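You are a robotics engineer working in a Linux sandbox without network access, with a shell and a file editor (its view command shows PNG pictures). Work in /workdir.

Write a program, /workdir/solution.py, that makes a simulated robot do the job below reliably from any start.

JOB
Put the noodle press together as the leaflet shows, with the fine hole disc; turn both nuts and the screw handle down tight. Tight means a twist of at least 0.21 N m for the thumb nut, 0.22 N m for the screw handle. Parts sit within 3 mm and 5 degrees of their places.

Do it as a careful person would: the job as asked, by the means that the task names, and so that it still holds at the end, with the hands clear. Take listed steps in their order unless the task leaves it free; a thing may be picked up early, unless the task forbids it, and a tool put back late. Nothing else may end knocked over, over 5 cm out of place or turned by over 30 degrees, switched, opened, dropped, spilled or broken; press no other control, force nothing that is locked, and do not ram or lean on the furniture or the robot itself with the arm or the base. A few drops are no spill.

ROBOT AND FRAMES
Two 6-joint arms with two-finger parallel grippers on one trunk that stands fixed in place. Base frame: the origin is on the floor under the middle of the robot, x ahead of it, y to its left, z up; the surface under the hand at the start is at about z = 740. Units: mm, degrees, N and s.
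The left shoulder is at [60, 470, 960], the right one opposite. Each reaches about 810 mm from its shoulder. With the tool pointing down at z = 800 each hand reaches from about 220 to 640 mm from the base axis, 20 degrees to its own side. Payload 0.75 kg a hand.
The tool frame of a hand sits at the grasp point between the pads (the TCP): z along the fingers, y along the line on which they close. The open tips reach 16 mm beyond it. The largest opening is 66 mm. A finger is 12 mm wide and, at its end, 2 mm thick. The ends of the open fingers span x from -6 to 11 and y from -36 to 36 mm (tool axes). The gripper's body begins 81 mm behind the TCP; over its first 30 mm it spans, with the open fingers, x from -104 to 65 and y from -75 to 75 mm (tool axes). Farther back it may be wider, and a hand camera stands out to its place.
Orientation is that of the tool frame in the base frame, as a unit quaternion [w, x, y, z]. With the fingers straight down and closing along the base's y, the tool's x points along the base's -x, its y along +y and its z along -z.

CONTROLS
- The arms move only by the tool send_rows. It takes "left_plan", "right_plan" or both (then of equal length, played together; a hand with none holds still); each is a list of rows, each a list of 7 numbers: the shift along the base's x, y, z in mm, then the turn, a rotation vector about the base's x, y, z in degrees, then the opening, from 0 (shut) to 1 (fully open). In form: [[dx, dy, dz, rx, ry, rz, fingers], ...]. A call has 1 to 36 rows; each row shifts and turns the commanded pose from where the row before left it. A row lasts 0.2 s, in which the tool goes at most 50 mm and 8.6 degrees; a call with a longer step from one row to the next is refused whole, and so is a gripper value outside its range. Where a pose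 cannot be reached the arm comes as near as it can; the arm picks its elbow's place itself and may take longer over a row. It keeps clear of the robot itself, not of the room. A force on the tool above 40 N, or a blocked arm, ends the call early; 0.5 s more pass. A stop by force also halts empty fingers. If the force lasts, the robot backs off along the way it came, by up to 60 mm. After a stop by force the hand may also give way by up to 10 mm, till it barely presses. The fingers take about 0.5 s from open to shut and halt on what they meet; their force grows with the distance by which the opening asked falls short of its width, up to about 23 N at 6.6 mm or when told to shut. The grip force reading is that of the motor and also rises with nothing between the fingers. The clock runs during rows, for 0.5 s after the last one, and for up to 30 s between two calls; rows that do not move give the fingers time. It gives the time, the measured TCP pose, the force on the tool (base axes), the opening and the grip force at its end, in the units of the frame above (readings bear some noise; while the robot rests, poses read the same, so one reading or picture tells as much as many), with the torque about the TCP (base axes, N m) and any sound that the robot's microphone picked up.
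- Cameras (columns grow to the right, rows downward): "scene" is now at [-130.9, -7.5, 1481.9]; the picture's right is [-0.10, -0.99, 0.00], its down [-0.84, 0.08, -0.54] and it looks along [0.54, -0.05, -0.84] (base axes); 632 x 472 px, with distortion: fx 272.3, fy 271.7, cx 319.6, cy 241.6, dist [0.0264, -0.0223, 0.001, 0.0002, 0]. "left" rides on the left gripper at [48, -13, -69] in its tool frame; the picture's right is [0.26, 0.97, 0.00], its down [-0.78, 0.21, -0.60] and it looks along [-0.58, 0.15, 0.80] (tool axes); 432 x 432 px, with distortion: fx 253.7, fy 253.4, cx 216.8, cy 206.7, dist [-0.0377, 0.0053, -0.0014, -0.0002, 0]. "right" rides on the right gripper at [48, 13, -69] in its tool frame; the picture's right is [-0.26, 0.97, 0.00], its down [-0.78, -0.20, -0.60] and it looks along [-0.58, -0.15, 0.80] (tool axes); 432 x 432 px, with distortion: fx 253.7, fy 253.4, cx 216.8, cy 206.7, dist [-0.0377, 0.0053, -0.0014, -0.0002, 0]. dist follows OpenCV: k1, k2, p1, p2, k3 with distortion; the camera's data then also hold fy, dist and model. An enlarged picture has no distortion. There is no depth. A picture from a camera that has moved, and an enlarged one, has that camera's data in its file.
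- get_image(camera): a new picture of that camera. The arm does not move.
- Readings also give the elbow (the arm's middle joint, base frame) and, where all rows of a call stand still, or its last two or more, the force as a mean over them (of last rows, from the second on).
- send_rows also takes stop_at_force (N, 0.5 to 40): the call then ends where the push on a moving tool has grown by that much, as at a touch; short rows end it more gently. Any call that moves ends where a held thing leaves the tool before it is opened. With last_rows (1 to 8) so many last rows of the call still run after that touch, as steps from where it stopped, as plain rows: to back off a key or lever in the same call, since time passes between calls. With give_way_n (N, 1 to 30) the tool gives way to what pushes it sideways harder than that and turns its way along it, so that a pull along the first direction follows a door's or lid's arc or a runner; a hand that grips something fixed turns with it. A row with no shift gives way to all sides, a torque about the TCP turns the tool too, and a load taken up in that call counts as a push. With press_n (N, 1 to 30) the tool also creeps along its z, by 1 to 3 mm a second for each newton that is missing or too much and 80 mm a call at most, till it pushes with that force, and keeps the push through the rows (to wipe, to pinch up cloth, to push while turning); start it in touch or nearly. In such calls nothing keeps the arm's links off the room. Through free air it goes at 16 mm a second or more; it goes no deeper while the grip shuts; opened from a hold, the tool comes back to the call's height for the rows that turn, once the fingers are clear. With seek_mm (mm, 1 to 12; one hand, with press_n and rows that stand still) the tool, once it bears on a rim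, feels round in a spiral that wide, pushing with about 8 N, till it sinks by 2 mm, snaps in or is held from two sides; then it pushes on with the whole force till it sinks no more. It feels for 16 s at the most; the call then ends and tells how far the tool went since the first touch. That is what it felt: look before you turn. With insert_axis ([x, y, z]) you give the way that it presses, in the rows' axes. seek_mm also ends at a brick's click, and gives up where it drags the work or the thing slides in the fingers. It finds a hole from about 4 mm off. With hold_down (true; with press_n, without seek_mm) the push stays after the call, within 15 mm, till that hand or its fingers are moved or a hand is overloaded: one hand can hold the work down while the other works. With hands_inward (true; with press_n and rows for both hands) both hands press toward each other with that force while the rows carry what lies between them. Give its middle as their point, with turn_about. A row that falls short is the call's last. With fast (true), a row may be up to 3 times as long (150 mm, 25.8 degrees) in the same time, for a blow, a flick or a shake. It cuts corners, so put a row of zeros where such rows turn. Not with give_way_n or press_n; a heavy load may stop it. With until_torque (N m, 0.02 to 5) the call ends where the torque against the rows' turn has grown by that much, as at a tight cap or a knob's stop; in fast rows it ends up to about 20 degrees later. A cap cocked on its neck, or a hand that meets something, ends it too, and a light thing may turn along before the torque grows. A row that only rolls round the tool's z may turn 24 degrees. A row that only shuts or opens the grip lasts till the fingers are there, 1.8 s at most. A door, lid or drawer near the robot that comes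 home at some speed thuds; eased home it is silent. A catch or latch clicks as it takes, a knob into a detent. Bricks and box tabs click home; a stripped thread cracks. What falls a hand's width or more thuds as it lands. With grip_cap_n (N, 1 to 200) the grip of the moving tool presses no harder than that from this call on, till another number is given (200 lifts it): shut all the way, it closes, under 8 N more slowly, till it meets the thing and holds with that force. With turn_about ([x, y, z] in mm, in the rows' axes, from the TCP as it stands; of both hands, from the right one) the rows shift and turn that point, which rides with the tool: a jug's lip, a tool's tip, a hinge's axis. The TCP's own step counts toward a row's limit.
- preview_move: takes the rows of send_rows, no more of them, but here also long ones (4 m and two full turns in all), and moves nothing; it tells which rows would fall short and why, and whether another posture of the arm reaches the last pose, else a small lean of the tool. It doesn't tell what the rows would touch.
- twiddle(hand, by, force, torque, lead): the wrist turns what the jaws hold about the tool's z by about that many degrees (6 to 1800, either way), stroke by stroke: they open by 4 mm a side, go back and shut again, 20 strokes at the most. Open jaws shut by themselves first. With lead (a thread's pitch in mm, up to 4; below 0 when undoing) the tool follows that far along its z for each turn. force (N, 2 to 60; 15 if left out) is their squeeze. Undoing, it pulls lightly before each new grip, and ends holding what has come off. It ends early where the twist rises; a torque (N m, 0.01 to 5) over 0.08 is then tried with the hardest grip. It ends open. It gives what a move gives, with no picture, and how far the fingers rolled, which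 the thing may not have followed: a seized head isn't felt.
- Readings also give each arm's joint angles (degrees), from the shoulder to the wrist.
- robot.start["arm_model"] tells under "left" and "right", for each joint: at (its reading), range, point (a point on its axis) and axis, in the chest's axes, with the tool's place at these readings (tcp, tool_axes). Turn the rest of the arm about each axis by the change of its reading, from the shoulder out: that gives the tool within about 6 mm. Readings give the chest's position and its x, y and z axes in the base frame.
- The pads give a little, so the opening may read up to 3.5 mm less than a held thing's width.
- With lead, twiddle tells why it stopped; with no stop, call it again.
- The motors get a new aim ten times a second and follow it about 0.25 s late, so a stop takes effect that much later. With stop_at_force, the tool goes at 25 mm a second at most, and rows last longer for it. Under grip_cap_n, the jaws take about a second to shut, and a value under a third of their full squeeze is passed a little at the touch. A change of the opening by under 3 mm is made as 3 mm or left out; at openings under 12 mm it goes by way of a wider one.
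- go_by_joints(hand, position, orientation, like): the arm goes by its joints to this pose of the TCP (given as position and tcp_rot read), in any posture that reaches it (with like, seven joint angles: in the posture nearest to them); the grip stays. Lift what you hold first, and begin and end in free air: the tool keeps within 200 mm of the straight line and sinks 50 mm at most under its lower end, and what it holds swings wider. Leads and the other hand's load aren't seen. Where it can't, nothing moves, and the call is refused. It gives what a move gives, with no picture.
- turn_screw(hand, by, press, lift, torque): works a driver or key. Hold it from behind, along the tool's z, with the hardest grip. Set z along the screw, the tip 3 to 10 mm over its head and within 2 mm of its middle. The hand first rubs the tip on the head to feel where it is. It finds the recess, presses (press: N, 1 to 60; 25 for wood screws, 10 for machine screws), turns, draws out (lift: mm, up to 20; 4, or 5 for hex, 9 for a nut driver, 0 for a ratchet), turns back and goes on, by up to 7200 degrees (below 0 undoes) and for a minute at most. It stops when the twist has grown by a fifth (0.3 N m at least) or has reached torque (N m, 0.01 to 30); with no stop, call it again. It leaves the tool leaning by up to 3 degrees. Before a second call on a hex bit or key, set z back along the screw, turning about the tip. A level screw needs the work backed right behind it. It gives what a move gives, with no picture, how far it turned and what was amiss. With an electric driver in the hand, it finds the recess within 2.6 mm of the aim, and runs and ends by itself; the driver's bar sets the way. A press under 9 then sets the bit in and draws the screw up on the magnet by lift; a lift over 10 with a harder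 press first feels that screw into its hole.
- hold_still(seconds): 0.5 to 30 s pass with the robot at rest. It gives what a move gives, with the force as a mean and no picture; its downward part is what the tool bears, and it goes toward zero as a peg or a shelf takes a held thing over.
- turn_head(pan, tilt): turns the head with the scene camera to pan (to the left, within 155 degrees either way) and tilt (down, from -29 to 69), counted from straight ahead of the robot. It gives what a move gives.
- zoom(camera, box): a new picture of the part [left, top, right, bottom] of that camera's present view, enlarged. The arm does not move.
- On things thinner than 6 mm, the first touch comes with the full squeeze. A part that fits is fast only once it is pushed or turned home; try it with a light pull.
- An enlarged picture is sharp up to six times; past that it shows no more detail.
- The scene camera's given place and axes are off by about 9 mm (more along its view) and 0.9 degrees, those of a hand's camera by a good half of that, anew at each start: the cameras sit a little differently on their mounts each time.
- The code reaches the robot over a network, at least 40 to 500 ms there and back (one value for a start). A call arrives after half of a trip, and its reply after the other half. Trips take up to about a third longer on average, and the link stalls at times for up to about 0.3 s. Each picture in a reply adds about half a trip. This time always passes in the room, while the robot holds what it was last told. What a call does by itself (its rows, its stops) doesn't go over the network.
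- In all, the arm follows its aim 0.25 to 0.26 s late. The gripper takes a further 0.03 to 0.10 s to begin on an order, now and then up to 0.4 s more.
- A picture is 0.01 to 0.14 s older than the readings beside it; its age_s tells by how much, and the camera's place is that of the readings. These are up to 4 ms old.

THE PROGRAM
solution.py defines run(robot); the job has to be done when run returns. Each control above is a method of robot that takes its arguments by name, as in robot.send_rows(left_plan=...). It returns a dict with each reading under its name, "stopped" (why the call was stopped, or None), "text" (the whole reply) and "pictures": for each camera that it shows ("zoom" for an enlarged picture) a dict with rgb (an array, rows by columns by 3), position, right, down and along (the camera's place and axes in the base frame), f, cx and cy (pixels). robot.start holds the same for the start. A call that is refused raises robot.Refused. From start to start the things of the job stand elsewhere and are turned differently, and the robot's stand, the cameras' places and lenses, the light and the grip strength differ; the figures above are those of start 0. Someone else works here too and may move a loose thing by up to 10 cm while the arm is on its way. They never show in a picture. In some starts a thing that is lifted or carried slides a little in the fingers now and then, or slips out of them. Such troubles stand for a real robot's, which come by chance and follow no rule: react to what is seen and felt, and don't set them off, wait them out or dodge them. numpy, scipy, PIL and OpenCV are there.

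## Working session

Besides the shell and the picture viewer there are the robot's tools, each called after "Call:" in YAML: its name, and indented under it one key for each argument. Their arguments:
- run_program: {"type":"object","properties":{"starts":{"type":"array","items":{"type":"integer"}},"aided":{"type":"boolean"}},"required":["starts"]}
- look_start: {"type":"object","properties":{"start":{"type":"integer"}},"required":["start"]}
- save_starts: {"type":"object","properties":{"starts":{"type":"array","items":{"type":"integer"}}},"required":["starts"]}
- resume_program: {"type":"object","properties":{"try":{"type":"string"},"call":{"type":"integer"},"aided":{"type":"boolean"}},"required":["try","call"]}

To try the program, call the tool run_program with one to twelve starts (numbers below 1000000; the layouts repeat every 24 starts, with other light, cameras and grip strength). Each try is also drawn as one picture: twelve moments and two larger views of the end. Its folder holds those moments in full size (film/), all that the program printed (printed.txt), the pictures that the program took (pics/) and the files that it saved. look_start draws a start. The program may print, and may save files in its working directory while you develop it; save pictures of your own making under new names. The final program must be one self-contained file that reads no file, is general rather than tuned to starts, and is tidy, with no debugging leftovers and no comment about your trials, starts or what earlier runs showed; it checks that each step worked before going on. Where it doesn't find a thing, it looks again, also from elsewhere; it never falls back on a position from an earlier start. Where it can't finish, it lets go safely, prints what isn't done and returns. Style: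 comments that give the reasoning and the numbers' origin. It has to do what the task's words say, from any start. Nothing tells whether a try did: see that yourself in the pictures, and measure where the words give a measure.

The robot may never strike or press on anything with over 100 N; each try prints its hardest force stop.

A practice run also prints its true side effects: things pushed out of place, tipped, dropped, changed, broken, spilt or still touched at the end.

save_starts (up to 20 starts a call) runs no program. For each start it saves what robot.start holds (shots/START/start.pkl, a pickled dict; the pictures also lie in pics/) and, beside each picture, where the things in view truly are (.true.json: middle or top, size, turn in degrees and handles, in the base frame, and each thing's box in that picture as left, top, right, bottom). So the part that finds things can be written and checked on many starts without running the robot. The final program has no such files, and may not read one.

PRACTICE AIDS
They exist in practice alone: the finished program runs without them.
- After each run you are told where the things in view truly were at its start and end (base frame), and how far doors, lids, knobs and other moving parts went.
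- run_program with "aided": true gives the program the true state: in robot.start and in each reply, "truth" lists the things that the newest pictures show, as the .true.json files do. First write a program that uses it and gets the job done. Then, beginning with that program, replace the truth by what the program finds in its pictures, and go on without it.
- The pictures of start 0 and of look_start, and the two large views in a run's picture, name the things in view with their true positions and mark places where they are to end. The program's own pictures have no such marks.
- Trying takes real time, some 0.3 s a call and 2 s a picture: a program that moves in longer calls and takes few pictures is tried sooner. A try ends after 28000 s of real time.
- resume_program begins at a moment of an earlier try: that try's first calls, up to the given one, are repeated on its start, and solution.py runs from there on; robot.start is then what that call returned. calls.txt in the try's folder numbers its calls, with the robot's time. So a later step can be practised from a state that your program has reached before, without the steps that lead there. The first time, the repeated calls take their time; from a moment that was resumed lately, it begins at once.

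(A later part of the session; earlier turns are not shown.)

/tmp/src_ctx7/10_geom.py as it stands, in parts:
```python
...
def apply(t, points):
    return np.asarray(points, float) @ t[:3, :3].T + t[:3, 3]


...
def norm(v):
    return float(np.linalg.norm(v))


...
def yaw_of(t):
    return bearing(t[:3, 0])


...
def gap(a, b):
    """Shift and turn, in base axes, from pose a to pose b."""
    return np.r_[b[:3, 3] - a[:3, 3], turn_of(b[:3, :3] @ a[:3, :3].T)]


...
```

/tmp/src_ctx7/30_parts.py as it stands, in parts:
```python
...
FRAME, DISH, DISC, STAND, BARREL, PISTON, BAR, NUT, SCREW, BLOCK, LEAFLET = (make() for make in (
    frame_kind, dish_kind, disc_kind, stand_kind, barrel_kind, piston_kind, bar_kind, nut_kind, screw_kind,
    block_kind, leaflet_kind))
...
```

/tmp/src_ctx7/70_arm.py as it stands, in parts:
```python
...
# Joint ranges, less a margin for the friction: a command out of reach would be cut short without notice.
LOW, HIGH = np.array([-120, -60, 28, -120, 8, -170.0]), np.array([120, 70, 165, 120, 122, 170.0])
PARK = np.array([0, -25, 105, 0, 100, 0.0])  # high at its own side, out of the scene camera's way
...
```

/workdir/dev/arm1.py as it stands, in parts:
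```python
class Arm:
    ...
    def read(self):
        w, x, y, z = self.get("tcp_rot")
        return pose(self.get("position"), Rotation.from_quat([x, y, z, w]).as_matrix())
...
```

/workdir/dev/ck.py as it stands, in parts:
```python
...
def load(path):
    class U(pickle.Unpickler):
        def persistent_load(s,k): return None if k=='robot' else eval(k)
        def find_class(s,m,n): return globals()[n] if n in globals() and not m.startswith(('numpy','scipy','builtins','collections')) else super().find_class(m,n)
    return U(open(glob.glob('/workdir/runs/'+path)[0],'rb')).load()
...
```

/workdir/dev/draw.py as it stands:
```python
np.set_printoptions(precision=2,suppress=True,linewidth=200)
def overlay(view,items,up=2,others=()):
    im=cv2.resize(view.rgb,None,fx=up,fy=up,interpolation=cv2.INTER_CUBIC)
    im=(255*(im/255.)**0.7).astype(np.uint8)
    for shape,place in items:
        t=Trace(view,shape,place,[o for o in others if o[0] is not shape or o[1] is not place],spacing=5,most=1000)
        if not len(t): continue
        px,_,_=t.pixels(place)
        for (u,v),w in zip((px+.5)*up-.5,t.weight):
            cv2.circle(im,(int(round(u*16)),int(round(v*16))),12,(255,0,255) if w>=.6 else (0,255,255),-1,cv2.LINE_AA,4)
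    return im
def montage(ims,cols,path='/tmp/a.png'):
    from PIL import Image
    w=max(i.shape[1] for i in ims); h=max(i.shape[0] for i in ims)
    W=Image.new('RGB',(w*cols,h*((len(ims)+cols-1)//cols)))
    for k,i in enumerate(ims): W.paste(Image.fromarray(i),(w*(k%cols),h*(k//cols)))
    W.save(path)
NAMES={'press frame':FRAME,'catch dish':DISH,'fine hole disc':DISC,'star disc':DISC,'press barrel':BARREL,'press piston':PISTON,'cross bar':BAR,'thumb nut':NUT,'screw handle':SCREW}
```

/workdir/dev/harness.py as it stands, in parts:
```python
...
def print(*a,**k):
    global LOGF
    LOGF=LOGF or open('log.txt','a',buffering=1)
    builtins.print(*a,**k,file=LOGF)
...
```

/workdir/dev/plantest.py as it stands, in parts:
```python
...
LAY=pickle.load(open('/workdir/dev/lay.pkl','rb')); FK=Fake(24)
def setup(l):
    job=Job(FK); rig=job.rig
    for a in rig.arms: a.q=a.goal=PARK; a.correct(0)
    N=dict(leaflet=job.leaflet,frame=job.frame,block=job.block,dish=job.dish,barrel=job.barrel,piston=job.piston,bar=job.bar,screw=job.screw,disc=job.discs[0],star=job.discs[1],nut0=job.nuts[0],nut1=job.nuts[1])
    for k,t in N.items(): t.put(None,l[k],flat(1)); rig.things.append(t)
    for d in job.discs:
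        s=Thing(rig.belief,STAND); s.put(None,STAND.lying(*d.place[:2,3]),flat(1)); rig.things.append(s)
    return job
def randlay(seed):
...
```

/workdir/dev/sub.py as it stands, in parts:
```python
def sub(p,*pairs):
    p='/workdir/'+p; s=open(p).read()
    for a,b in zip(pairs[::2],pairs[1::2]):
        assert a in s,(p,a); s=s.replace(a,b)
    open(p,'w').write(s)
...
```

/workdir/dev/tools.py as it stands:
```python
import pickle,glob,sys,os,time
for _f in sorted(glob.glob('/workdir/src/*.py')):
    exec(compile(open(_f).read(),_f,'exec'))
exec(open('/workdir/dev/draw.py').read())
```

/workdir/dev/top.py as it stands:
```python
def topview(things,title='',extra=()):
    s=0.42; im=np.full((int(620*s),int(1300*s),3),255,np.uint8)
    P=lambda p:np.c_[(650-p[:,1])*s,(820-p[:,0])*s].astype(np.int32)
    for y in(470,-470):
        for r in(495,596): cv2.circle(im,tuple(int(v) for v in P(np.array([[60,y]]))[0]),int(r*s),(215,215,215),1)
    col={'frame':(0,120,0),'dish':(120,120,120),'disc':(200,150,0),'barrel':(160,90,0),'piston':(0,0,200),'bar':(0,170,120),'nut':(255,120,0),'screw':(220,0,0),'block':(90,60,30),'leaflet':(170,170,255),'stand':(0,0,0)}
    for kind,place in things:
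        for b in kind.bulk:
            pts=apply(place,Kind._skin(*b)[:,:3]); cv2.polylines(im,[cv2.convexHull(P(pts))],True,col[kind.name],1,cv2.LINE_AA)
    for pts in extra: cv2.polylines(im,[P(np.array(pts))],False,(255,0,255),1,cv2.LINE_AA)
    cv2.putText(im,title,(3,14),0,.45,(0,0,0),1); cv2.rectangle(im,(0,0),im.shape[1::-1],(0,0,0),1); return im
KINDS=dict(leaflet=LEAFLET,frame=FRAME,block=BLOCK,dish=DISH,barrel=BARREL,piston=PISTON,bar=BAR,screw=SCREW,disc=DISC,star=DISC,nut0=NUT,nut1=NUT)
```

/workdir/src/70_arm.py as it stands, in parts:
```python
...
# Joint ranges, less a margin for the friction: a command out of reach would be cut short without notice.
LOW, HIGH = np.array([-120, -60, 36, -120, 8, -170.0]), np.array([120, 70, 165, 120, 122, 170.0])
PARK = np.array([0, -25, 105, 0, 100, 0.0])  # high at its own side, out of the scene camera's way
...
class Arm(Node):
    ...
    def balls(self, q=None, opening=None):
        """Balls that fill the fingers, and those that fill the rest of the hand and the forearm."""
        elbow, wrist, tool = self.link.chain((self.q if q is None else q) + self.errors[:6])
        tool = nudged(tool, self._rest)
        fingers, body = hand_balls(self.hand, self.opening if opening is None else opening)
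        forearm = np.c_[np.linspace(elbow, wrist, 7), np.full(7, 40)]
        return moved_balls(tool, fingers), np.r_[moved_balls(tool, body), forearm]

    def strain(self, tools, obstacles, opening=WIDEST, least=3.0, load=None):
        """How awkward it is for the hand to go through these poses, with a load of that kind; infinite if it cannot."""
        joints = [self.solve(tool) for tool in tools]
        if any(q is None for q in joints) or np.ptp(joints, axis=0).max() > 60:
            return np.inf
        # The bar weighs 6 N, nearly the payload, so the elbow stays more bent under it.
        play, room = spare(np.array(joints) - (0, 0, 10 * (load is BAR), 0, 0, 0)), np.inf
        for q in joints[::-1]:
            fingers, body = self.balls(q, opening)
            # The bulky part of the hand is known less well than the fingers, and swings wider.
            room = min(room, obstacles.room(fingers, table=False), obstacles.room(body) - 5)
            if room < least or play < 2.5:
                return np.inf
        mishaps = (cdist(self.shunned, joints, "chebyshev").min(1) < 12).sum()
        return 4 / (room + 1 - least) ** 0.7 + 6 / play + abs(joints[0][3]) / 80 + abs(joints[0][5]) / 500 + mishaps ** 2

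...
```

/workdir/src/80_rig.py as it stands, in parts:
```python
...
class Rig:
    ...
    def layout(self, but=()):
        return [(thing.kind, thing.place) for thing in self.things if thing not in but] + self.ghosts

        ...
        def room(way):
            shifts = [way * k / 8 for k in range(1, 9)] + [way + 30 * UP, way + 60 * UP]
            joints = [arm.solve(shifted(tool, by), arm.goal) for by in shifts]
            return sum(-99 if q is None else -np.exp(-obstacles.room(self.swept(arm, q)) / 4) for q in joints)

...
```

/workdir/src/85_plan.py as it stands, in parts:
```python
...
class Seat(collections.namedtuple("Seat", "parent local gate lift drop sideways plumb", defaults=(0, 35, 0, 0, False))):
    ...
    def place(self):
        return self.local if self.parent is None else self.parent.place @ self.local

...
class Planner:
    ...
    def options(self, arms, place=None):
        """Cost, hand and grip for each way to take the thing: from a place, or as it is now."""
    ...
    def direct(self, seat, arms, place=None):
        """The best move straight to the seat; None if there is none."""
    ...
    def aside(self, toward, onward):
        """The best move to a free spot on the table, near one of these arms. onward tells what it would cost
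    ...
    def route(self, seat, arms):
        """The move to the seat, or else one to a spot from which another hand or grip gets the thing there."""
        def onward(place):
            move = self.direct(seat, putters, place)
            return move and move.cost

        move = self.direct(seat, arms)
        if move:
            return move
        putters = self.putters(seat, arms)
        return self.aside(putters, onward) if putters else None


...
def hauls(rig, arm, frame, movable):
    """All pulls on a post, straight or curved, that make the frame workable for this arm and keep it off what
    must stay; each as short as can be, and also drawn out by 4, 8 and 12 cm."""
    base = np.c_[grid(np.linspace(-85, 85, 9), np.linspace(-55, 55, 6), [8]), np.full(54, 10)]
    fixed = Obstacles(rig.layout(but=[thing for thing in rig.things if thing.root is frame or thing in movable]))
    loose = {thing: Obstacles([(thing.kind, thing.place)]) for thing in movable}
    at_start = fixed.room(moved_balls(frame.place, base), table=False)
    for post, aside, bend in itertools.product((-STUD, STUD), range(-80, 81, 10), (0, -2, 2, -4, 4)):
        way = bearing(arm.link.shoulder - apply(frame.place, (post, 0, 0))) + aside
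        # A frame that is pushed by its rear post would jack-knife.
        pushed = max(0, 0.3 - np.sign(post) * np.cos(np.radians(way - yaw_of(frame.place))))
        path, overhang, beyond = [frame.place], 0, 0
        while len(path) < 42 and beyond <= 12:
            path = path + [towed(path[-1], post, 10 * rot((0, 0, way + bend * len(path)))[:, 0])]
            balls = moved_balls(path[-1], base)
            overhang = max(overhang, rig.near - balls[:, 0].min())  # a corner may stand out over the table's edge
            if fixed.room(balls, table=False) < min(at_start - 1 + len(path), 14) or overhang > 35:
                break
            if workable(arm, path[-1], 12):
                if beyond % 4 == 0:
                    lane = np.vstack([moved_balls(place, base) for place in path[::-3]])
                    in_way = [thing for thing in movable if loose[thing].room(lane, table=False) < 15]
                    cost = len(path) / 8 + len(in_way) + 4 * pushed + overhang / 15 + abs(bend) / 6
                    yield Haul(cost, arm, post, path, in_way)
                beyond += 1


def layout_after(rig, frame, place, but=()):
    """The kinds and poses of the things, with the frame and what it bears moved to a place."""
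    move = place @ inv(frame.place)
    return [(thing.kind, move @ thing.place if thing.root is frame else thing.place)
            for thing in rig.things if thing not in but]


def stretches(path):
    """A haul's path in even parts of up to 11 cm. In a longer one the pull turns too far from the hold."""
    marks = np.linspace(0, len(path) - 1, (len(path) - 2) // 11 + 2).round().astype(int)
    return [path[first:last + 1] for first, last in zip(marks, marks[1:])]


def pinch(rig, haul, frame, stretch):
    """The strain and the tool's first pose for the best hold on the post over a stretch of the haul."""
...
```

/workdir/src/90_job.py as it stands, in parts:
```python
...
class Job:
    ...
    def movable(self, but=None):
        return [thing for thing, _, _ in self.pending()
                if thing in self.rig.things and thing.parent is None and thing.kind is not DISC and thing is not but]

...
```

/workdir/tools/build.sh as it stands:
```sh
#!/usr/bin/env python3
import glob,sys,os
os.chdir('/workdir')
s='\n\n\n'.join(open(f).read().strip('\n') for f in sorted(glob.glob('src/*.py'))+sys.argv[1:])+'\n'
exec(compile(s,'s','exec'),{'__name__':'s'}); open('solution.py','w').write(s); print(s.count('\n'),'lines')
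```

```bash
sleep 120; cat /tmp/p1.txt /tmp/p2.txt
```

```text
0 86s [] HAUL left 280 turn 42 c12; dish l9/t44; (re 7); disc l3; barrel l1; piston l8; bar>309,0 r3; bar l1; first nut>309,385 l4; first nut l2; second nut>274,0 r3; second nut l2; screw>259,-72 r3; screw l2; (re 7)
1 80s [] barrel>404,420 l2; HAUL left 290 turn 79 c16; dish l9/t44; (re 8); disc l3; barrel l1; piston l3; bar>359,35 r9; bar l1; first nut>324,0 r3; first nut l2; second nut>324,0 r3; second nut l1; screw>340,371 l9; screw l2; (re 8)
2 251s ['neither hand gets the first nut to its place'] dish l8/t44; (re 8); disc l4; barrel l6; piston l6; bar r12; screw>543,-411 r2; HAUL right 350 turn -33 c30; (re 7); second nut r2; screw r1; (re 7)
3 83s [] barrel>334,420 l2; HAUL left 200 turn 2 c10; dish l8/t44; (re 7); disc l3; barrel l1; piston>330,70 r4; piston l2; bar>394,0 r4; bar l2; first nut>324,70 r3; first nut l1; second nut l2; screw>407,72 r3; screw l2; (re 7)
4 76s [] barrel>458,-420 r2; HAUL right 190 turn -18 c10; dish>413,35 l13; dish r9/t44; (re 7); disc l7; barrel r1; piston r2; bar r1; first nut r2; second nut r2; screw r1; (re 7)
5 43s [] barrel>438,560 l2; HAUL left 50 turn -9 c4; dish l8/t44; (re 7); disc l3; barrel l1; piston l2; bar>394,70 r10; bar l1; first nut l2; second nut>324,140 l4; second nut l2; screw>406,72 r3; screw l2; (re 7)

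real	10m20.555s
user	10m18.378s
sys	0m0.095s
6 33s [] HAUL right 100 turn 38 c5; dish r9/t44; (re 7); disc r6; barrel r4; piston r2; bar r1; first nut r1; second nut>499,-455 r3; second nut r1; screw r2; (re 7)
7 85s [] HAUL right 40 turn 8 c3; dish l10/t44; (re 7); disc l6; barrel r3; piston r3; bar r1; first nut>484,-420 r3; first nut r1; second nut r2; screw r2; (re 7)
8 80s [] first nut>344,-455 r2; HAUL right 220 turn -25 c12; dish>344,105 l14; dish r10/t44; (re 8); disc l6; barrel l4; piston r3; bar r1; first nut r1; second nut r2; screw r1; (re 7)
9 83s [] dish>394,420 l6; HAUL left 210 turn -27 c11; dish l8/t44; (re 7); disc l3; barrel l2; piston l4; bar>359,35 r3; bar l2; first nut>324,0 r3; first nut l2; second nut>324,0 r3; second nut l1; screw l3; (re 7)
10 65s [] piston>401,-455 r2; HAUL right 180 turn -1 c12; dish l11/t44; (re 7); disc l7; barrel l5; piston r2; bar r1; first nut r2; second nut r3; screw>523,-374 r9; screw r2; (re 7)
11 22s [] dish l8/t44; (re 7); disc l3; barrel l1; piston>280,35 r4; piston l2; bar>310,35 r3; bar l1; first nut>309,105 r4; first nut l1; second nut l2; screw>274,115 r3; screw l2; (re 7)

real	6m9.133s
user	6m5.934s
sys	0m0.137s
```

```bash
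cd /workdir; cat > /tmp/h2.py <<'E'
import sys
sys.argv=[sys.argv[0]]+sys.argv[1:]
__name__='x'
exec(open('/workdir/dev/plantest.py').read())
n=int(sys.argv[1]); job=setup(LAY[n] if n<12 else randlay(n)); rig=job.rig; rig.near=job.discs[1].place[0,3]-70; F=job.frame
ims=[topview(rig.layout(),'layout %d'%n,[[(rig.near,-650),(rig.near,650)]])]
for arm in rig.arms:
    H=sorted(hauls(rig,arm,F,job.movable()),key=rating); print(arm.hand,len(H))
    ends=[]
    for h in H[:250]:
        if all(norm(gap(h.path[-1], end) * (1, 1, 0, 0, 0, 2.5)) > 35 for end in ends):
            c=[pinch(rig,h,F,p)[0] for p in stretches(h.path)]
            print('  ',h.post,len(h.path),'%.1f'%h.cost,h.path[-1][:2,3].round(),round(yaw_of(h.path[-1])),[t.name for t in h.in_way],np.round(c,1))
            if np.isfinite(sum(c)):
                ends.append(h.path[-1])
                if len(ims)<6: ims.append(topview(layout_after(rig,F,h.path[-1]),'%s %d'%(arm.hand,len(h.path)),[[apply(p,(h.post,0,0))[:2] for p in h.path]]))
            if len(ends)>5: break
montage(ims,2)
E
time python3 /tmp/h2.py 2 | head -90
```

```text
left 0
right 1
   -75.0 36 13.0 [ 387. -142.] 91 ['piston', 'screw'] [3.3 4.2 3.6 4.7]
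real	0m1.700s
user	0m1.756s
sys	0m0.088s
```

View /tmp/a.png

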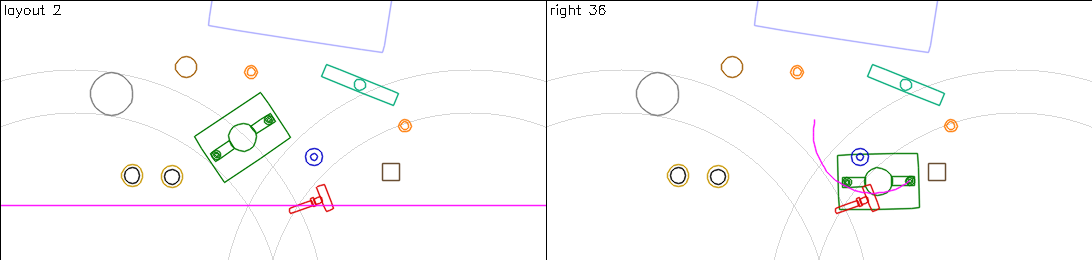

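```bash
cd /workdir; V=1 timeout 400 python3 dev/plantest.py 2
```

```text
   reh None 3 36.3 2s
   reh ('right', 36, np.float64(28.9), array([ 387., -142.]), 91, ['piston', 'screw']) 8 36.4 6s
   reh None 3 27.9 2s
   reh ('right', 36, np.float64(28.9), array([ 387., -142.]), 91, ['piston', 'screw']) 3 69.4 40s
   reh None 3 23.6 1s
   reh ('right', 36, np.float64(28.9), array([ 387., -142.]), 91, ['piston', 'screw']) 3 50.6 38s
   reh None 3 18.0 1s
   reh ('right', 36, np.float64(31.0), array([ 387., -142.]), 91, ['piston', 'screw']) 3 43.9 37s
   reh None 3 11.9 0s
   reh ('right', 36, np.float64(30.0), array([ 387., -142.]), 91, ['screw']) 3 36.9 34s
   reh None 3 0 0s
   reh ('right', 36, np.float64(30.1), array([ 387., -142.]), 91, ['screw']) 3 33.9 35s
   reh None 3 0 0s
   reh ('right', 36, np.float64(30.1), array([ 387., -142.]), 91, ['screw']) 3 33.9 34s
   reh None 3 0 0s
   reh ('right', 36, np.float64(30.1), array([ 387., -142.]), 91, ['screw']) 0 36.7 1s
2 251s ['neither hand gets the first nut to its place'] dish l8/t44; (re 8); disc l4; barrel l6; piston l6; bar r12; screw>543,-411 r2; HAUL right 350 turn -33 c30; (re 7); second nut r2; screw r1; (re 7)
```

```bash
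cd /workdir; python3 - <<'E'
exec(open('/workdir/dev/tools.py').read()); exec(open('/workdir/dev/top.py').read())
LAY=pickle.load(open('/workdir/dev/lay.pkl','rb'))
for i in range(12):
    l=LAY[i]; o=[]
    for k in('frame','dish','barrel','piston','bar','screw','nut0','nut1','disc','block'):
        m=apply(l[k],KINDS[k].shape.middle)[:2]; o.append('%s %d,%d/%d'%(k[:3],*m,min(norm(m-(60,y)) for y in(470,-470))))
    print(i,'near %d'%(l['star'][0,3]-70),' '.join(o))
montage([topview([(KINDS[k],p) for k,p in LAY[i].items()],str(i),[[(LAY[i]['star'][0,3]-70,-650),(LAY[i]['star'][0,3]-70,650)]]) for i in range(12)],3)
E
```

```text
0 near 229 fra 467,-43/589 dis 427,389/375 bar 297,62/472 pis 325,-210/371 bar 456,-425/398 scr 288,-315/275 nut 316,-88/459 nut 421,-227/434 dis 299,239/332 blo 311,-381/266
1 near 279 fra 391,58/528 dis 620,392/565 bar 557,169/581 pis 360,-69/500 bar 398,-305/376 scr 536,-83/613 nut 553,-221/552 nut 489,-175/520 dis 353,294/342 blo 361,-330/332
2 near 329 fra 492,72/587 dis 596,383/543 bar 659,206/655 pis 446,-97/536 bar 617,-206/616 scr 334,-85/472 nut 648,51/722 nut 520,-313/486 dis 402,334/367 blo 411,-280/398
3 near 279 fra 456,49/577 dis 471,414/414 bar 456,273/443 pis 629,-212/624 bar 445,-194/474 scr 338,-239/361 nut 323,-135/425 nut 327,-38/507 dis 349,285/343 blo 361,-331/331
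4 near 229 fra 477,-5/624 dis 451,224/462 bar 352,-211/390 pis 308,-38/497 bar 456,-530/400 scr 373,-330/342 nut 430,-237/437 nut 486,-189/510 dis 293,146/398 blo 310,-481/250
5 near 279 fra 504,248/497 dis 500,453/440 bar 356,290/346 pis 466,119/536 bar 567,-83/637 scr 339,-238/362 nut 309,210/359 nut 357,-84/486 dis 351,488/291 blo 360,-130/453
6 near 279 fra 499,-227/501 dis 488,130/546 bar 339,156/419 pis 439,-90/536 bar 482,-482/423 scr 329,-431/271 nut 356,-185/410 nut 642,-285/611 dis 353,88/480 blo 361,-531/307
7 near 229 fra 366,-88/489 dis 463,290/441 bar 401,41/547 pis 295,-452/236 bar 436,-454/376 scr 509,-290/484 nut 566,-155/595 nut 367,-301/350 dis 300,239/332 blo 310,-380/265
8 near 229 fra 470,39/594 dis 477,423/420 bar 454,256/449 pis 525,-154/562 bar 528,-400/473 scr 464,-248/461 nut 346,-171/413 nut 370,-362/329 dis 305,290/303 blo 310,-331/286
9 near 279 fra 514,57/614 dis 482,297/456 bar 606,240/592 pis 319,-101/450 bar 533,-235/528 scr 425,-122/504 nut 420,-230/433 nut 622,-306/585 dis 349,289/341 blo 360,-330/331
10 near 280 fra 475,-8/621 dis 573,334/530 bar 489,206/503 pis 325,-208/372 bar 623,-363/573 scr 397,-302/377 nut 318,-323/296 nut 415,-237/424 dis 345,283/341 blo 361,-330/331
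11 near 230 fra 465,244/464 dis 544,418/487 bar 376,67/512 pis 346,-277/345 bar 473,-224/481 scr 398,-41/546 nut 502,-14/635 nut 470,88/560 dis 300,439/242 blo 310,-180/382
```

View /tmp/a.png

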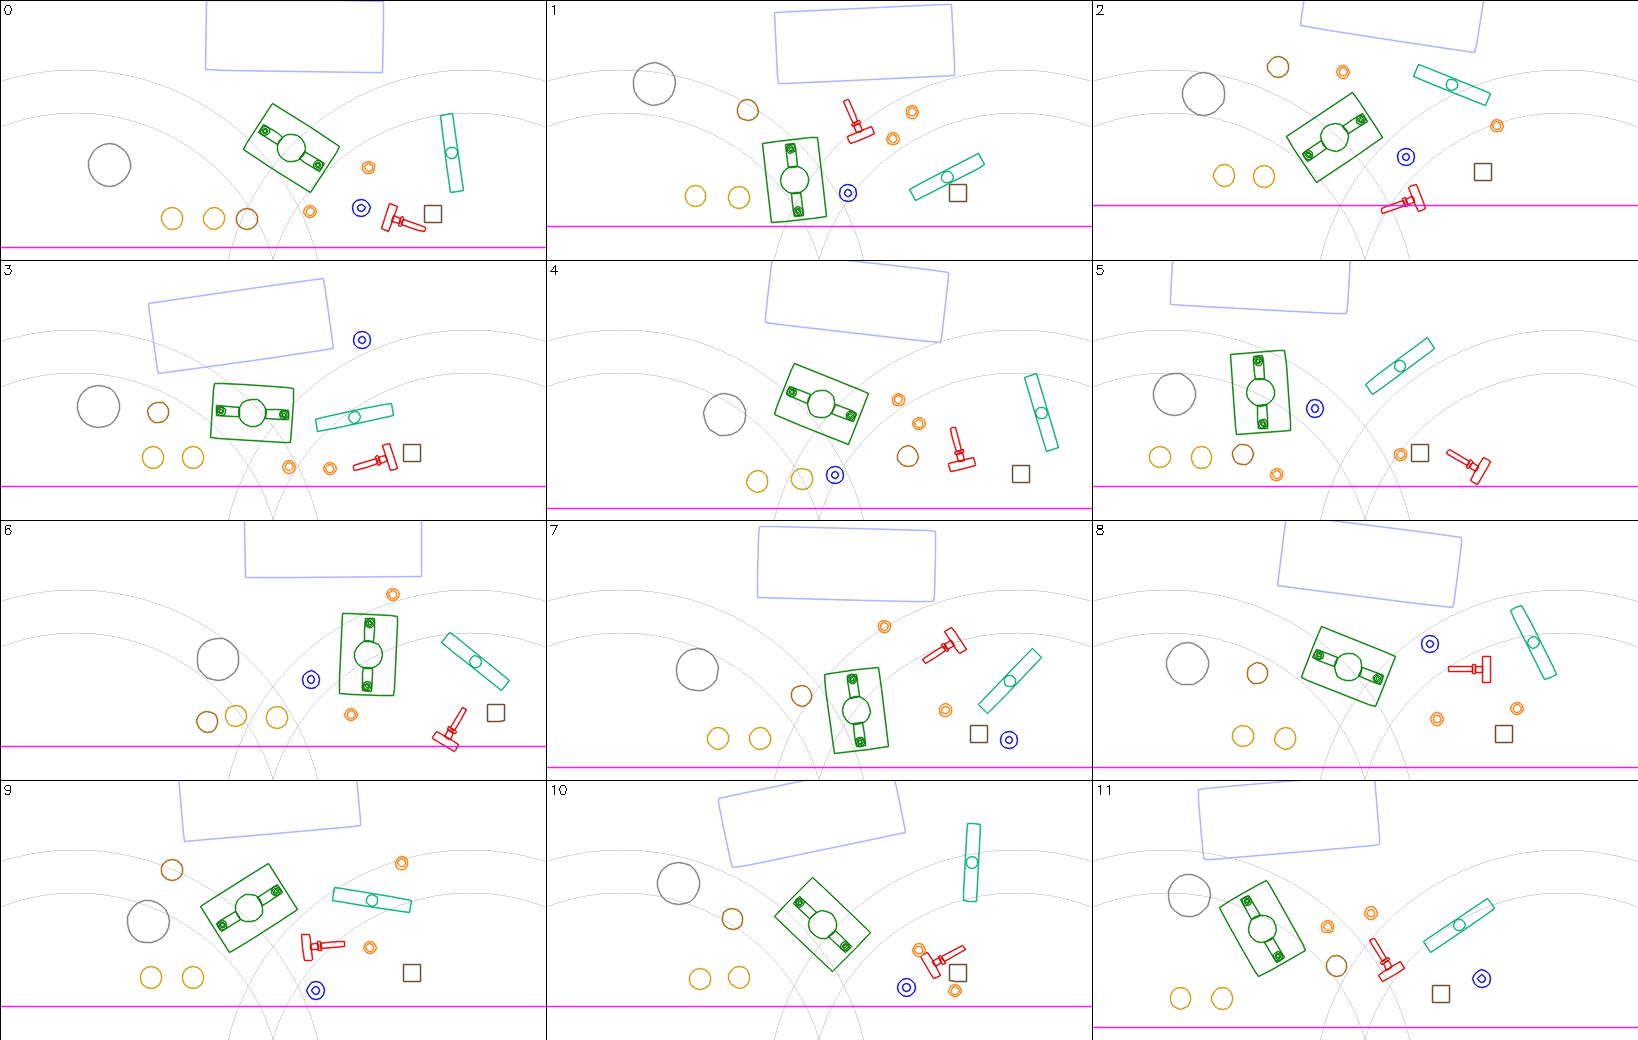

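```bash
cd /workdir; cat > /tmp/e3.py <<'E'
exec(open('dev/sub.py').read())
sub('src/70_arm.py','np.array([-120, -60, 36, -120, 8, -170.0])','np.array([-120, -60, 28, -120, 8, -170.0])','10 * (load is BAR)','18 * (load is BAR)')
sub('src/85_plan.py',
'''            overhang = max(overhang, rig.near - balls[:, 0].min())  # a corner may stand out over the table's edge
            if fixed.room(balls, table=False) < min(at_start - 1 + len(path), 14) or overhang > 35:
''','''            # A corner may stand out over the table's edge; with its middle near that, the frame would tip.
            overhang = max(overhang, rig.near - balls[:, 0].min())
            if fixed.room(balls, table=False) < min(at_start - 1 + len(path), 14) or path[-1][0, 3] < rig.near + 40:
''',
'''        """The move to the seat, or else one to a spot from which another hand or grip gets the thing there."""
        def onward(place):
            move = self.direct(seat, putters, place)
            return move and move.cost

        move = self.direct(seat, arms)
        if move:
            return move
        putters = self.putters(seat, arms)
        return self.aside(putters, onward) if putters else None
''','''        """The move to the seat; or else one to a spot from which another hand or grip gets the thing there;
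        or else one that at least brings it within reach of that other hand."""
        def onward(place):
            move = self.direct(seat, putters, place)
            return move and move.cost

        move = self.direct(seat, arms)
        putters = [] if move else self.putters(seat, arms)
        if putters:
            move = self.aside(putters, onward)
            if not move and not any(self.options(putters)):
                move = self.aside(putters, lambda place: min(map(rating, self.options(putters, place)), default=None))
        return move
''')
E
python3 /tmp/e3.py; python3 /tmp/h2.py 2 | head -40; (V=1 timeout 550 python3 dev/plantest.py 2 > /tmp/p1.txt 2>&1 &  V=1 timeout 550 python3 dev/plantest.py 0 1 > /tmp/p2.txt 2>&1; wait); cat /tmp/p1.txt /tmp/p2.txt
```

```text
left 1
   -75.0 37 9.7 [516. 271.] -91 ['dish', 'barrel'] [inf 8.9 9.9 4.5]
right 6
   -75.0 32 9.9 [ 377. -144.] 40 ['piston', 'screw'] [6.  4.3 2.4]
   -75.0 39 10.1 [ 386. -141.] 14 ['piston', 'screw'] [3.2 3.1 3.  3.5]
   -75.0 33 10.5 [ 409. -141.] 92 ['piston', 'screw'] [4.8 3.8 4.5]
   75.0 38 11.1 [ 377. -125.] -101 ['piston', 'screw'] [9.9 5.7 5.  4.3]
   75.0 39 15.6 [ 380. -148.] -143 ['piston', 'screw'] [6.  4.  4.5 2.9]
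   reh None 3 34.6 3s
   reh ('right', 32, np.float64(22.6), array([ 377., -144.]), 40, ['piston', 'screw']) 0 70.0 23s
   reh ('right', 39, np.float64(23.0), array([ 386., -141.]), 14, ['piston', 'screw']) 0 70.5 7s
   reh None 0 40.0 21s
2 82s [] piston>450,-385 r2; screw>508,-533 r2; HAUL right 310 turn -84 c23; dish l9/t44; (re 7); disc l7; barrel l4; piston r2; bar r3; first nut>374,0 l8; first nut r2; second nut r2; screw r1; (re 7)
   reh None 3 24.6 3s
   reh ('left', 27, np.float64(11.7), array([453., 197.]), 99, []) 0 60.5 11s
   reh ('left', 27, np.float64(13.7), array([467., 193.]), 85, []) 0 62.8 11s
   reh ('right', 17, np.float64(10.5), array([ 448., -192.]), 84, ['second nut']) 0 70.4 22s
   reh ('right', 19, np.float64(11.3), array([322., -77.]), 11, ['first nut']) 0 58.4 22s
   reh None 0 43.5 20s
   reh None 0 40.4 11s
   reh None 0 25.3 4s
0 132s [] first nut>449,-315 r2; HAUL right 180 turn -47 c11; piston>315,-525 r1; dish>484,70 l13; dish r10/t49; (re 7); disc l6; barrel r2; piston r2; bar r1; first nut r1; second nut r1; screw r1; (re 7)
   reh None 3 27.0 3s
   reh ('left', 8, np.float64(6.7), array([323.,  60.]), 0, []) 0 79.4 79s
   reh ('left', 23, np.float64(16.4), array([487., 213.]), 62, ['barrel']) 0 75.7 13s
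   reh ('right', 25, np.float64(22.1), array([ 355., -106.]), 88, ['piston']) 8 25.6 8s
   reh ('right', 28, np.float64(22.3), array([ 345., -145.]), 82, ['piston', 'bar']) 0 92.1 14s
   reh ('right', 23, np.float64(16.6), array([323., -92.]), 76, ['piston']) 0 70.0 11s
   reh None 0 49.8 10s
   reh None 0 34.7 4s
1 160s [] piston>505,-455 r2; HAUL right 220 turn 69 c17; dish>429,70 l13; dish r10/t44; (re 8); disc l6; barrel l5; piston r2; bar r7; first nut r2; second nut r2; screw r2; (re 8)
```

```bash
cd /workdir; tools/build.sh dev/harness.py dev/log.py
nohup nice python3 dev/plantest.py $(seq 100 130) > /tmp/p3.txt 2>&1 &
```

```text
2882 lines
```

Call:
run_program:
  starts: [1,2,4,5,6,8,10,27,33,35]
  aided: true

```text
start 1: the program ran to its end; ended at 1723 s after 937 calls; force stops 0; side effects: none; picture: runs/038_start1/film.png
truly, at the start (base frame, mm): press frame middle [390.0, 58.0, 850.0], turned 7.0 degrees; catch dish middle [620.0, 393.0, 748.0], turned -11.0 degrees; fine hole disc middle [354.0, 294.0, 753.0], turned -82.0 degrees; press barrel middle [558.0, 169.0, 770.0], turned -99.0 degrees; press piston middle [359.0, -69.0, 777.0], turned 86.0 degrees; cross bar middle [398.0, -306.0, 751.0], turned 117.0 degrees; thumb nut middle [553.0, -223.0, 748.0], turned -153.0 degrees; thumb nut middle [489.0, -177.0, 748.0], turned 157.0 degrees; screw handle middle [536.0, -85.0, 752.0], turned -69.0 degrees; star disc middle [350.0, 190.0, 753.0], turned -90.0 degrees
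truly, at the end (base frame, mm): press frame middle [332.0, -95.0, 850.0], turned 76.0 degrees; catch dish middle [332.0, -95.0, 762.0], turned -12.0 degrees; fine hole disc middle [333.0, -95.0, 816.0], turned 127.0 degrees; press barrel middle [332.0, -95.0, 848.0], turned -134.0 degrees; press piston middle [331.0, -94.0, 855.0], turned 82.0 degrees; cross bar middle [333.0, -96.0, 941.0], turned 76.0 degrees; thumb nut middle [350.0, -22.0, 952.0], turned -149.0 degrees; thumb nut middle [315.0, -168.0, 952.0], turned 129.0 degrees; screw handle middle [333.0, -96.0, 945.0], turned -94.0 degrees
lay piston; haul right 230; pull; pull; !152 the dish is not where it was; lay dish; dish@2.1; dish@0.7; [dish]; [disc]; [barrel]; [piston]; [bar]; 0.34; [first nut]; 0.32; [second nut]; 0.36; [screw]; dish@0.7; [dish]
[937 t=1723] END cpu 340 rss 294 pending []

start 2: the program ran to its end; ended at 1606 s after 942 calls; force stops 0; side effects: none; picture: runs/038_start2/film.png
truly, at the start (base frame, mm): press frame middle [492.0, 72.0, 850.0], turned -56.0 degrees; catch dish middle [597.0, 384.0, 748.0], turned 99.0 degrees; fine hole disc middle [403.0, 335.0, 753.0], turned -95.0 degrees; press barrel middle [661.0, 207.0, 770.0], turned -179.0 degrees; press piston middle [445.0, -98.0, 777.0], turned 94.0 degrees; cross bar middle [619.0, -207.0, 751.0], turned -112.0 degrees; thumb nut middle [521.0, -314.0, 748.0], turned -154.0 degrees; thumb nut middle [649.0, 52.0, 748.0], turned -13.0 degrees; screw handle middle [335.0, -87.0, 752.0], turned 21.0 degrees; star disc middle [400.0, 240.0, 753.0], turned -90.0 degrees
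truly, at the end (base frame, mm): press frame middle [367.0, 133.0, 850.0], turned -37.0 degrees; catch dish middle [367.0, 132.0, 762.0], turned 34.0 degrees; fine hole disc middle [367.0, 132.0, 816.0], turned -94.0 degrees; press barrel middle [368.0, 132.0, 848.0], turned -105.0 degrees; press piston middle [368.0, 132.0, 855.0], turned 172.0 degrees; cross bar middle [368.0, 132.0, 941.0], turned -37.0 degrees; thumb nut middle [427.0, 87.0, 952.0], turned -107.0 degrees; thumb nut middle [307.0, 178.0, 952.0], turned 95.0 degrees; screw handle middle [368.0, 132.0, 945.0], turned 53.0 degrees; star disc middle [400.0, 240.0, 753.0], turned -90.0 degrees
haul left 170; pull; pull; dish@3.1; dish@0.1; [dish]; [disc]; [barrel]; [piston]; [bar]; lay first nut; 0.31; [first nut]; lay second nut; 0.34; [second nut]; 0.32; [screw]; dish@0.9; [dish]
[942 t=1606] END cpu 213 rss 292 pending []

start 4: the program ran to its end; ended at 1428 s after 922 calls; force stops 0; side effects: none; picture: runs/038_start4/film.png
truly, at the start (base frame, mm): press frame middle [477.0, -5.0, 850.0], turned -112.0 degrees; catch dish middle [453.0, 224.0, 748.0], turned -71.0 degrees; fine hole disc middle [294.0, 147.0, 753.0], turned -89.0 degrees; press barrel middle [353.0, -212.0, 770.0], turned -157.0 degrees; press piston middle [308.0, -38.0, 777.0], turned 84.0 degrees; cross bar middle [457.0, -530.0, 751.0], turned -163.0 degrees; thumb nut middle [431.0, -238.0, 748.0], turned 84.0 degrees; thumb nut middle [488.0, -189.0, 748.0], turned 164.0 degrees; screw handle middle [373.0, -331.0, 752.0], turned -75.0 degrees; star disc middle [300.0, 40.0, 753.0], turned -90.0 degrees; noodle press leaflet middle [739.0, -91.0, 873.0], turned -97.0 degrees
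truly, at the end (base frame, mm): press frame middle [321.0, -98.0, 850.0], turned -152.0 degrees; catch dish middle [321.0, -98.0, 762.0], turned -126.0 degrees; fine hole disc middle [321.0, -97.0, 816.0], turned 132.0 degrees; press barrel middle [322.0, -97.0, 848.0], turned 100.0 degrees; press piston middle [322.0, -97.0, 855.0], turned 62.0 degrees; cross bar middle [321.0, -96.0, 941.0], turned -152.0 degrees; thumb nut middle [255.0, -133.0, 952.0], turned 41.0 degrees; thumb nut middle [387.0, -62.0, 952.0], turned 121.0 degrees; screw handle middle [321.0, -96.0, 945.0], turned -79.0 degrees
lay piston; haul right 210; pull; pull; !154 the dish has slid in the fingers; !181 a thing slipped out of the fingers; lay dish; backout; dish@0.3; [dish]; [disc]; [barrel]; [piston]; [bar]; 0.37; [first nut]; 0.36; [second nut]; 0.31; [screw]; dish@2.1; [dish]
[922 t=1428] END cpu 200 rss 316 pending []

start 5: the program ran to its end; ended at 1701 s after 1112 calls; force stops 0; side effects: none; picture: runs/038_start5/film.png
truly, at the start (base frame, mm): press frame middle [504.0, 248.0, 850.0], turned 4.0 degrees; catch dish middle [501.0, 454.0, 748.0], turned -2.0 degrees; fine hole disc middle [352.0, 489.0, 753.0], turned -84.0 degrees; press barrel middle [357.0, 291.0, 770.0], turned -90.0 degrees; press piston middle [466.0, 119.0, 777.0], turned 162.0 degrees; cross bar middle [567.0, -83.0, 751.0], turned -53.0 degrees; thumb nut middle [309.0, 210.0, 748.0], turned 83.0 degrees; thumb nut middle [357.0, -85.0, 748.0], turned 50.0 degrees; screw handle middle [339.0, -240.0, 752.0], turned -30.0 degrees; star disc middle [350.0, 390.0, 753.0], turned -90.0 degrees
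truly, at the end (base frame, mm): press frame middle [478.0, 253.0, 850.0], turned -1.0 degrees; catch dish middle [478.0, 253.0, 762.0], turned -37.0 degrees; fine hole disc middle [478.0, 254.0, 816.0], turned -134.0 degrees; press barrel middle [478.0, 253.0, 848.0], turned 12.0 degrees; press piston middle [477.0, 253.0, 855.0], turned 165.0 degrees; cross bar middle [478.0, 253.0, 941.0], turned 179.0 degrees; thumb nut middle [553.0, 253.0, 952.0], turned 102.0 degrees; thumb nut middle [403.0, 254.0, 952.0], turned -151.0 degrees; screw handle middle [339.0, -240.0, 752.0], turned -30.0 degrees; star disc middle [350.0, 390.0, 753.0], turned -90.0 degrees
lay barrel; haul left 40; pull; !121 a thing slipped out of the fingers; dish@0.4; [dish]; [disc]; [barrel]; [piston]; !346 the right hand met something; !347 the right hand met something; lay bar; lay bar; [bar]; lay first nut; 0.29; [first nut]; !705 the second nut does not go in; !791 the second nut does not go in; lay second nut; !856 the fingers missed the second nut on its thread; !879 the second nut is not where it was; sweep; !941 the fingers missed the second nut on its thread; !964 the second nut is not where it was; sweep; !988 the second nut is not where it was; sweep; !1012 the second nut is not where it was; sweep; !1036 the second nut is not where it was; sweep; !1060 the second nut is not where it was; sweep; !1085 the second nut is not where it was; sweep; !1111 the second nut is not where it was; !1111 the second nut is not where it was
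[1112 t=1701] END cpu 257 rss 289 pending ['second nut', 'screw']

start 6: the program ran to its end; ended at 1645 s after 978 calls; force stops 0; side effects: none; picture: runs/038_start6/film.png
truly, at the start (base frame, mm): press frame middle [498.0, -227.0, 850.0], turned 177.0 degrees; catch dish middle [488.0, 131.0, 748.0], turned -154.0 degrees; fine hole disc middle [353.0, 89.0, 753.0], turned -94.0 degrees; press barrel middle [339.0, 157.0, 770.0], turned -1.0 degrees; press piston middle [439.0, -90.0, 777.0], turned 174.0 degrees; cross bar middle [483.0, -483.0, 751.0], turned -129.0 degrees; thumb nut middle [356.0, -186.0, 748.0], turned 46.0 degrees; thumb nut middle [643.0, -285.0, 748.0], turned 173.0 degrees; screw handle middle [328.0, -431.0, 752.0], turned -120.0 degrees; star disc middle [350.0, -10.0, 753.0], turned -90.0 degrees
truly, at the end (base frame, mm): press frame middle [463.0, -269.0, 850.0], turned -155.0 degrees; catch dish middle [464.0, -268.0, 762.0], turned -101.0 degrees; fine hole disc middle [463.0, -269.0, 816.0], turned -62.0 degrees; press barrel middle [463.0, -269.0, 848.0], turned 40.0 degrees; press piston middle [464.0, -269.0, 855.0], turned 158.0 degrees; cross bar middle [463.0, -269.0, 941.0], turned 25.0 degrees; thumb nut middle [395.0, -300.0, 952.0], turned -30.0 degrees; thumb nut middle [531.0, -237.0, 952.0], turned -149.0 degrees; screw handle middle [463.0, -269.0, 945.0], turned -90.0 degrees
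haul right 90; pull; dish@0.7; [dish]; disc@0.5; [disc]; [barrel]; [piston]; !345 the bar is not where it was; [bar]; 0.31; [first nut]; lay second nut; 0.32; [second nut]; 0.32; !908 the screw does not go down its thread; 0.39; [screw]; dish@0.7; [dish]
[978 t=1645] END cpu 129 rss 333 pending []

start 8: the program ran to its end; ended at 1509 s after 977 calls; force stops 0; side effects: none; picture: runs/038_start8/film.png
truly, at the start (base frame, mm): press frame middle [469.0, 40.0, 850.0], turned -112.0 degrees; catch dish middle [477.0, 424.0, 748.0], turned -123.0 degrees; fine hole disc middle [305.0, 291.0, 753.0], turned -91.0 degrees; press barrel middle [455.0, 257.0, 770.0], turned 177.0 degrees; press piston middle [524.0, -154.0, 777.0], turned -167.0 degrees; cross bar middle [529.0, -400.0, 751.0], turned -153.0 degrees; thumb nut middle [346.0, -171.0, 748.0], turned 15.0 degrees; thumb nut middle [371.0, -362.0, 748.0], turned -34.0 degrees; screw handle middle [464.0, -249.0, 752.0], turned -1.0 degrees; star disc middle [300.0, 190.0, 753.0], turned -90.0 degrees; noodle press leaflet middle [729.0, -12.0, 873.0], turned -98.0 degrees
truly, at the end (base frame, mm): press frame middle [320.0, -93.0, 850.0], turned -143.0 degrees; catch dish middle [319.0, -92.0, 762.0], turned 174.0 degrees; fine hole disc middle [319.0, -93.0, 816.0], turned 137.0 degrees; press barrel middle [319.0, -94.0, 848.0], turned -93.0 degrees; press piston middle [319.0, -95.0, 855.0], turned -150.0 degrees; cross bar middle [320.0, -94.0, 941.0], turned -143.0 degrees; thumb nut middle [260.0, -139.0, 952.0], turned 7.0 degrees; thumb nut middle [379.0, -47.0, 952.0], turned 46.0 degrees; screw handle middle [320.0, -94.0, 945.0], turned -49.0 degrees
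lay first nut; haul right 220; pull; pull; lay dish; !192 a thing slipped out of the fingers; dish@0.5; [dish]; !285 a thing slipped out of the fingers; !319 a thing slipped out of the fingers; disc@0.6; [disc]; [barrel]; [piston]; [bar]; 0.34; [first nut]; 0.31; [second nut]; 0.33; [screw]; dish@0.7; [dish]
[977 t=1509] END cpu 191 rss 290 pending []

start 10: the program ran to its end; ended at 1562 s after 975 calls; force stops 0; side effects: none; picture: runs/038_start10/film.png
truly, at the start (base frame, mm): press frame middle [474.0, -8.0, 850.0], turned -134.0 degrees; catch dish middle [573.0, 335.0, 748.0], turned -170.0 degrees; fine hole disc middle [346.0, 284.0, 753.0], turned -94.0 degrees; press barrel middle [489.0, 206.0, 770.0], turned 64.0 degrees; press piston middle [325.0, -208.0, 777.0], turned -7.0 degrees; cross bar middle [623.0, -364.0, 751.0], turned -3.0 degrees; thumb nut middle [318.0, -324.0, 748.0], turned -169.0 degrees; thumb nut middle [415.0, -238.0, 748.0], turned 94.0 degrees; screw handle middle [397.0, -302.0, 752.0], turned -151.0 degrees; star disc middle [350.0, 190.0, 753.0], turned -90.0 degrees
truly, at the end (base frame, mm): press frame middle [374.0, -130.0, 850.0], turned -130.0 degrees; catch dish middle [374.0, -130.0, 762.0], turned -151.0 degrees; fine hole disc middle [374.0, -130.0, 816.0], turned 106.0 degrees; press barrel middle [374.0, -130.0, 848.0], turned -20.0 degrees; press piston middle [375.0, -130.0, 855.0], turned -5.0 degrees; cross bar middle [374.0, -130.0, 941.0], turned 50.0 degrees; thumb nut middle [422.0, -72.0, 952.0], turned 37.0 degrees; thumb nut middle [325.0, -187.0, 952.0], turned 111.0 degrees; screw handle middle [374.0, -130.0, 945.0], turned -61.0 degrees
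lay piston; haul right 170; pull; pull; dish@2.6; dish@1.3; [dish]; [disc]; [barrel]; [piston]; [bar]; 0.37; [first nut]; 0.37; [second nut]; lay screw; 0.38; [screw]; dish@0.7; [dish]
[975 t=1562] END cpu 174 rss 290 pending []

start 27: the program ran to its end; ended at 654 s after 440 calls; force stops 0; side effects: none; picture: runs/038_start27/film.png
truly, at the start (base frame, mm): press frame middle [455.0, 49.0, 850.0], turned 86.0 degrees; catch dish middle [471.0, 415.0, 748.0], turned 177.0 degrees; fine hole disc middle [350.0, 285.0, 753.0], turned -104.0 degrees; press barrel middle [457.0, 273.0, 770.0], turned -92.0 degrees; press piston middle [628.0, -212.0, 777.0], turned -84.0 degrees; cross bar middle [446.0, -194.0, 751.0], turned -78.0 degrees; thumb nut middle [323.0, -136.0, 748.0], turned 81.0 degrees; thumb nut middle [327.0, -39.0, 748.0], turned -52.0 degrees; screw handle middle [339.0, -240.0, 752.0], turned 17.0 degrees; star disc middle [350.0, 190.0, 753.0], turned -90.0 degrees; noodle press leaflet middle [672.0, 78.0, 873.0], turned -82.0 degrees
truly, at the end (base frame, mm): press frame middle [453.0, 238.0, 850.0], turned 88.0 degrees; catch dish middle [454.0, 237.0, 762.0], turned -16.0 degrees; fine hole disc middle [454.0, 238.0, 816.0], turned -129.0 degrees; press barrel middle [365.0, 492.0, 770.0], turned -55.0 degrees; press piston middle [628.0, -212.0, 777.0], turned -84.0 degrees; cross bar middle [446.0, -194.0, 751.0], turned -78.0 degrees; thumb nut middle [323.0, -136.0, 748.0], turned 81.0 degrees; thumb nut middle [327.0, -39.0, 748.0], turned -52.0 degrees; screw handle middle [339.0, -240.0, 752.0], turned 17.0 degrees
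lay barrel; haul left 200; pull; pull; dish@1.6; dish@4.3; dish@3.7; dish@1.2; [dish]; disc@0.4; !307 the disc does not sit right; !320 neither hand gets the disc to its place; !332 neither hand gets the disc to its place; !344 neither hand gets the disc to its place; !356 neither hand gets the disc to its place; !368 neither hand gets the disc to its place; !380 neither hand gets the disc to its place; !392 neither hand gets the disc to its place; !404 neither hand gets the disc to its place; !416 neither hand gets the disc to its place; !428 neither hand gets the disc to its place; !440 neither hand gets the disc to its place; !440 neither hand gets the disc to its place
[440 t=503] END cpu 303 rss 261 pending ['disc', 'barrel', 'piston', 'bar', 'first nut', 'second nut', 'screw']

start 33: the program ran to its end; ended at 1535 s after 994 calls; force stops 0; side effects: none; picture: runs/038_start33/film.png
truly, at the start (base frame, mm): press frame middle [514.0, 57.0, 850.0], turned -57.0 degrees; catch dish middle [483.0, 297.0, 748.0], turned 82.0 degrees; fine hole disc middle [350.0, 290.0, 753.0], turned -90.0 degrees; press barrel middle [607.0, 240.0, 770.0], turned -119.0 degrees; press piston middle [319.0, -102.0, 777.0], turned -174.0 degrees; cross bar middle [534.0, -236.0, 751.0], turned -99.0 degrees; thumb nut middle [421.0, -231.0, 748.0], turned 79.0 degrees; thumb nut middle [623.0, -307.0, 748.0], turned 156.0 degrees; screw handle middle [426.0, -121.0, 752.0], turned -174.0 degrees; star disc middle [350.0, 190.0, 753.0], turned -90.0 degrees
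truly, at the end (base frame, mm): press frame middle [478.0, 241.0, 850.0], turned -79.0 degrees; catch dish middle [478.0, 241.0, 762.0], turned 170.0 degrees; fine hole disc middle [478.0, 241.0, 816.0], turned -95.0 degrees; press barrel middle [478.0, 241.0, 848.0], turned -135.0 degrees; press piston middle [479.0, 240.0, 855.0], turned -128.0 degrees; cross bar middle [478.0, 240.0, 941.0], turned 101.0 degrees; thumb nut middle [464.0, 315.0, 952.0], turned -180.0 degrees; thumb nut middle [492.0, 168.0, 952.0], turned -156.0 degrees; screw handle middle [478.0, 240.0, 945.0], turned 54.0 degrees
lay dish; haul left 210; pull; pull; dish@0.5; [dish]; [disc]; [barrel]; [piston]; !337 a thing slipped out of the fingers; lay bar; [bar]; lay first nut; !478 a thing slipped out of the fingers; !498 the first nut is not where it was; !512 neither hand gets the first nut to its place; lay first nut; 0.36; [first nut]; lay second nut; 0.35; [second nut]; 0.38; [screw]; dish@0.5; [dish]
[994 t=1535] END cpu 245 rss 251 pending []

start 35: the program ran to its end; ended at 1149 s after 793 calls; force stops 0; side effects: none; picture: runs/038_start35/film.png
truly, at the start (base frame, mm): press frame middle [465.0, 244.0, 850.0], turned -151.0 degrees; catch dish middle [545.0, 419.0, 748.0], turned 81.0 degrees; fine hole disc middle [300.0, 440.0, 753.0], turned -90.0 degrees; press barrel middle [377.0, 68.0, 770.0], turned 92.0 degrees; press piston middle [346.0, -277.0, 777.0], turned -156.0 degrees; cross bar middle [474.0, -224.0, 751.0], turned 124.0 degrees; thumb nut middle [503.0, -14.0, 748.0], turned 78.0 degrees; thumb nut middle [470.0, 89.0, 748.0], turned -151.0 degrees; screw handle middle [398.0, -42.0, 752.0], turned -59.0 degrees;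 star disc middle [300.0, 340.0, 753.0], turned -90.0 degrees
truly, at the end (base frame, mm): press frame middle [465.0, 240.0, 850.0], turned -148.0 degrees; catch dish middle [465.0, 238.0, 762.0], turned 67.0 degrees; fine hole disc middle [465.0, 240.0, 816.0], turned -86.0 degrees; press barrel middle [465.0, 240.0, 848.0], turned -142.0 degrees; cross bar middle [464.0, 240.0, 941.0], turned -148.0 degrees; thumb nut middle [401.0, 201.0, 957.0], turned -43.0 degrees; thumb nut middle [470.0, 89.0, 748.0], turned -151.0 degrees; screw handle middle [398.0, -42.0, 752.0], turned -59.0 degrees; star disc middle [300.0, 340.0, 753.0], turned -90.0 degrees
dish@0.8; [dish]; [disc]; !165 the barrel is not where it was; [barrel]; lay piston; [piston]; lay bar; [bar]; lay first nut; !518 the fingers missed the first nut on its thread; !541 the first nut is not where it was; sweep; !566 the first nut is not where it was; sweep; !591 the first nut is not where it was; sweep; !616 the first nut is not where it was; sweep; !641 the first nut is not where it was; sweep; !666 the first nut is not where it was; sweep; !691 the first nut is not where it was; sweep; !716 the first nut is not where it was; sweep; !741 the first nut is not where it was; sweep; !766 the first nut is not where it was; sweep; !792 the first nut is not where it was; !792 the first nut is not where it was
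[793 t=1149] END cpu 237 rss 316 pending ['first nut', 'second nut', 'screw']
```

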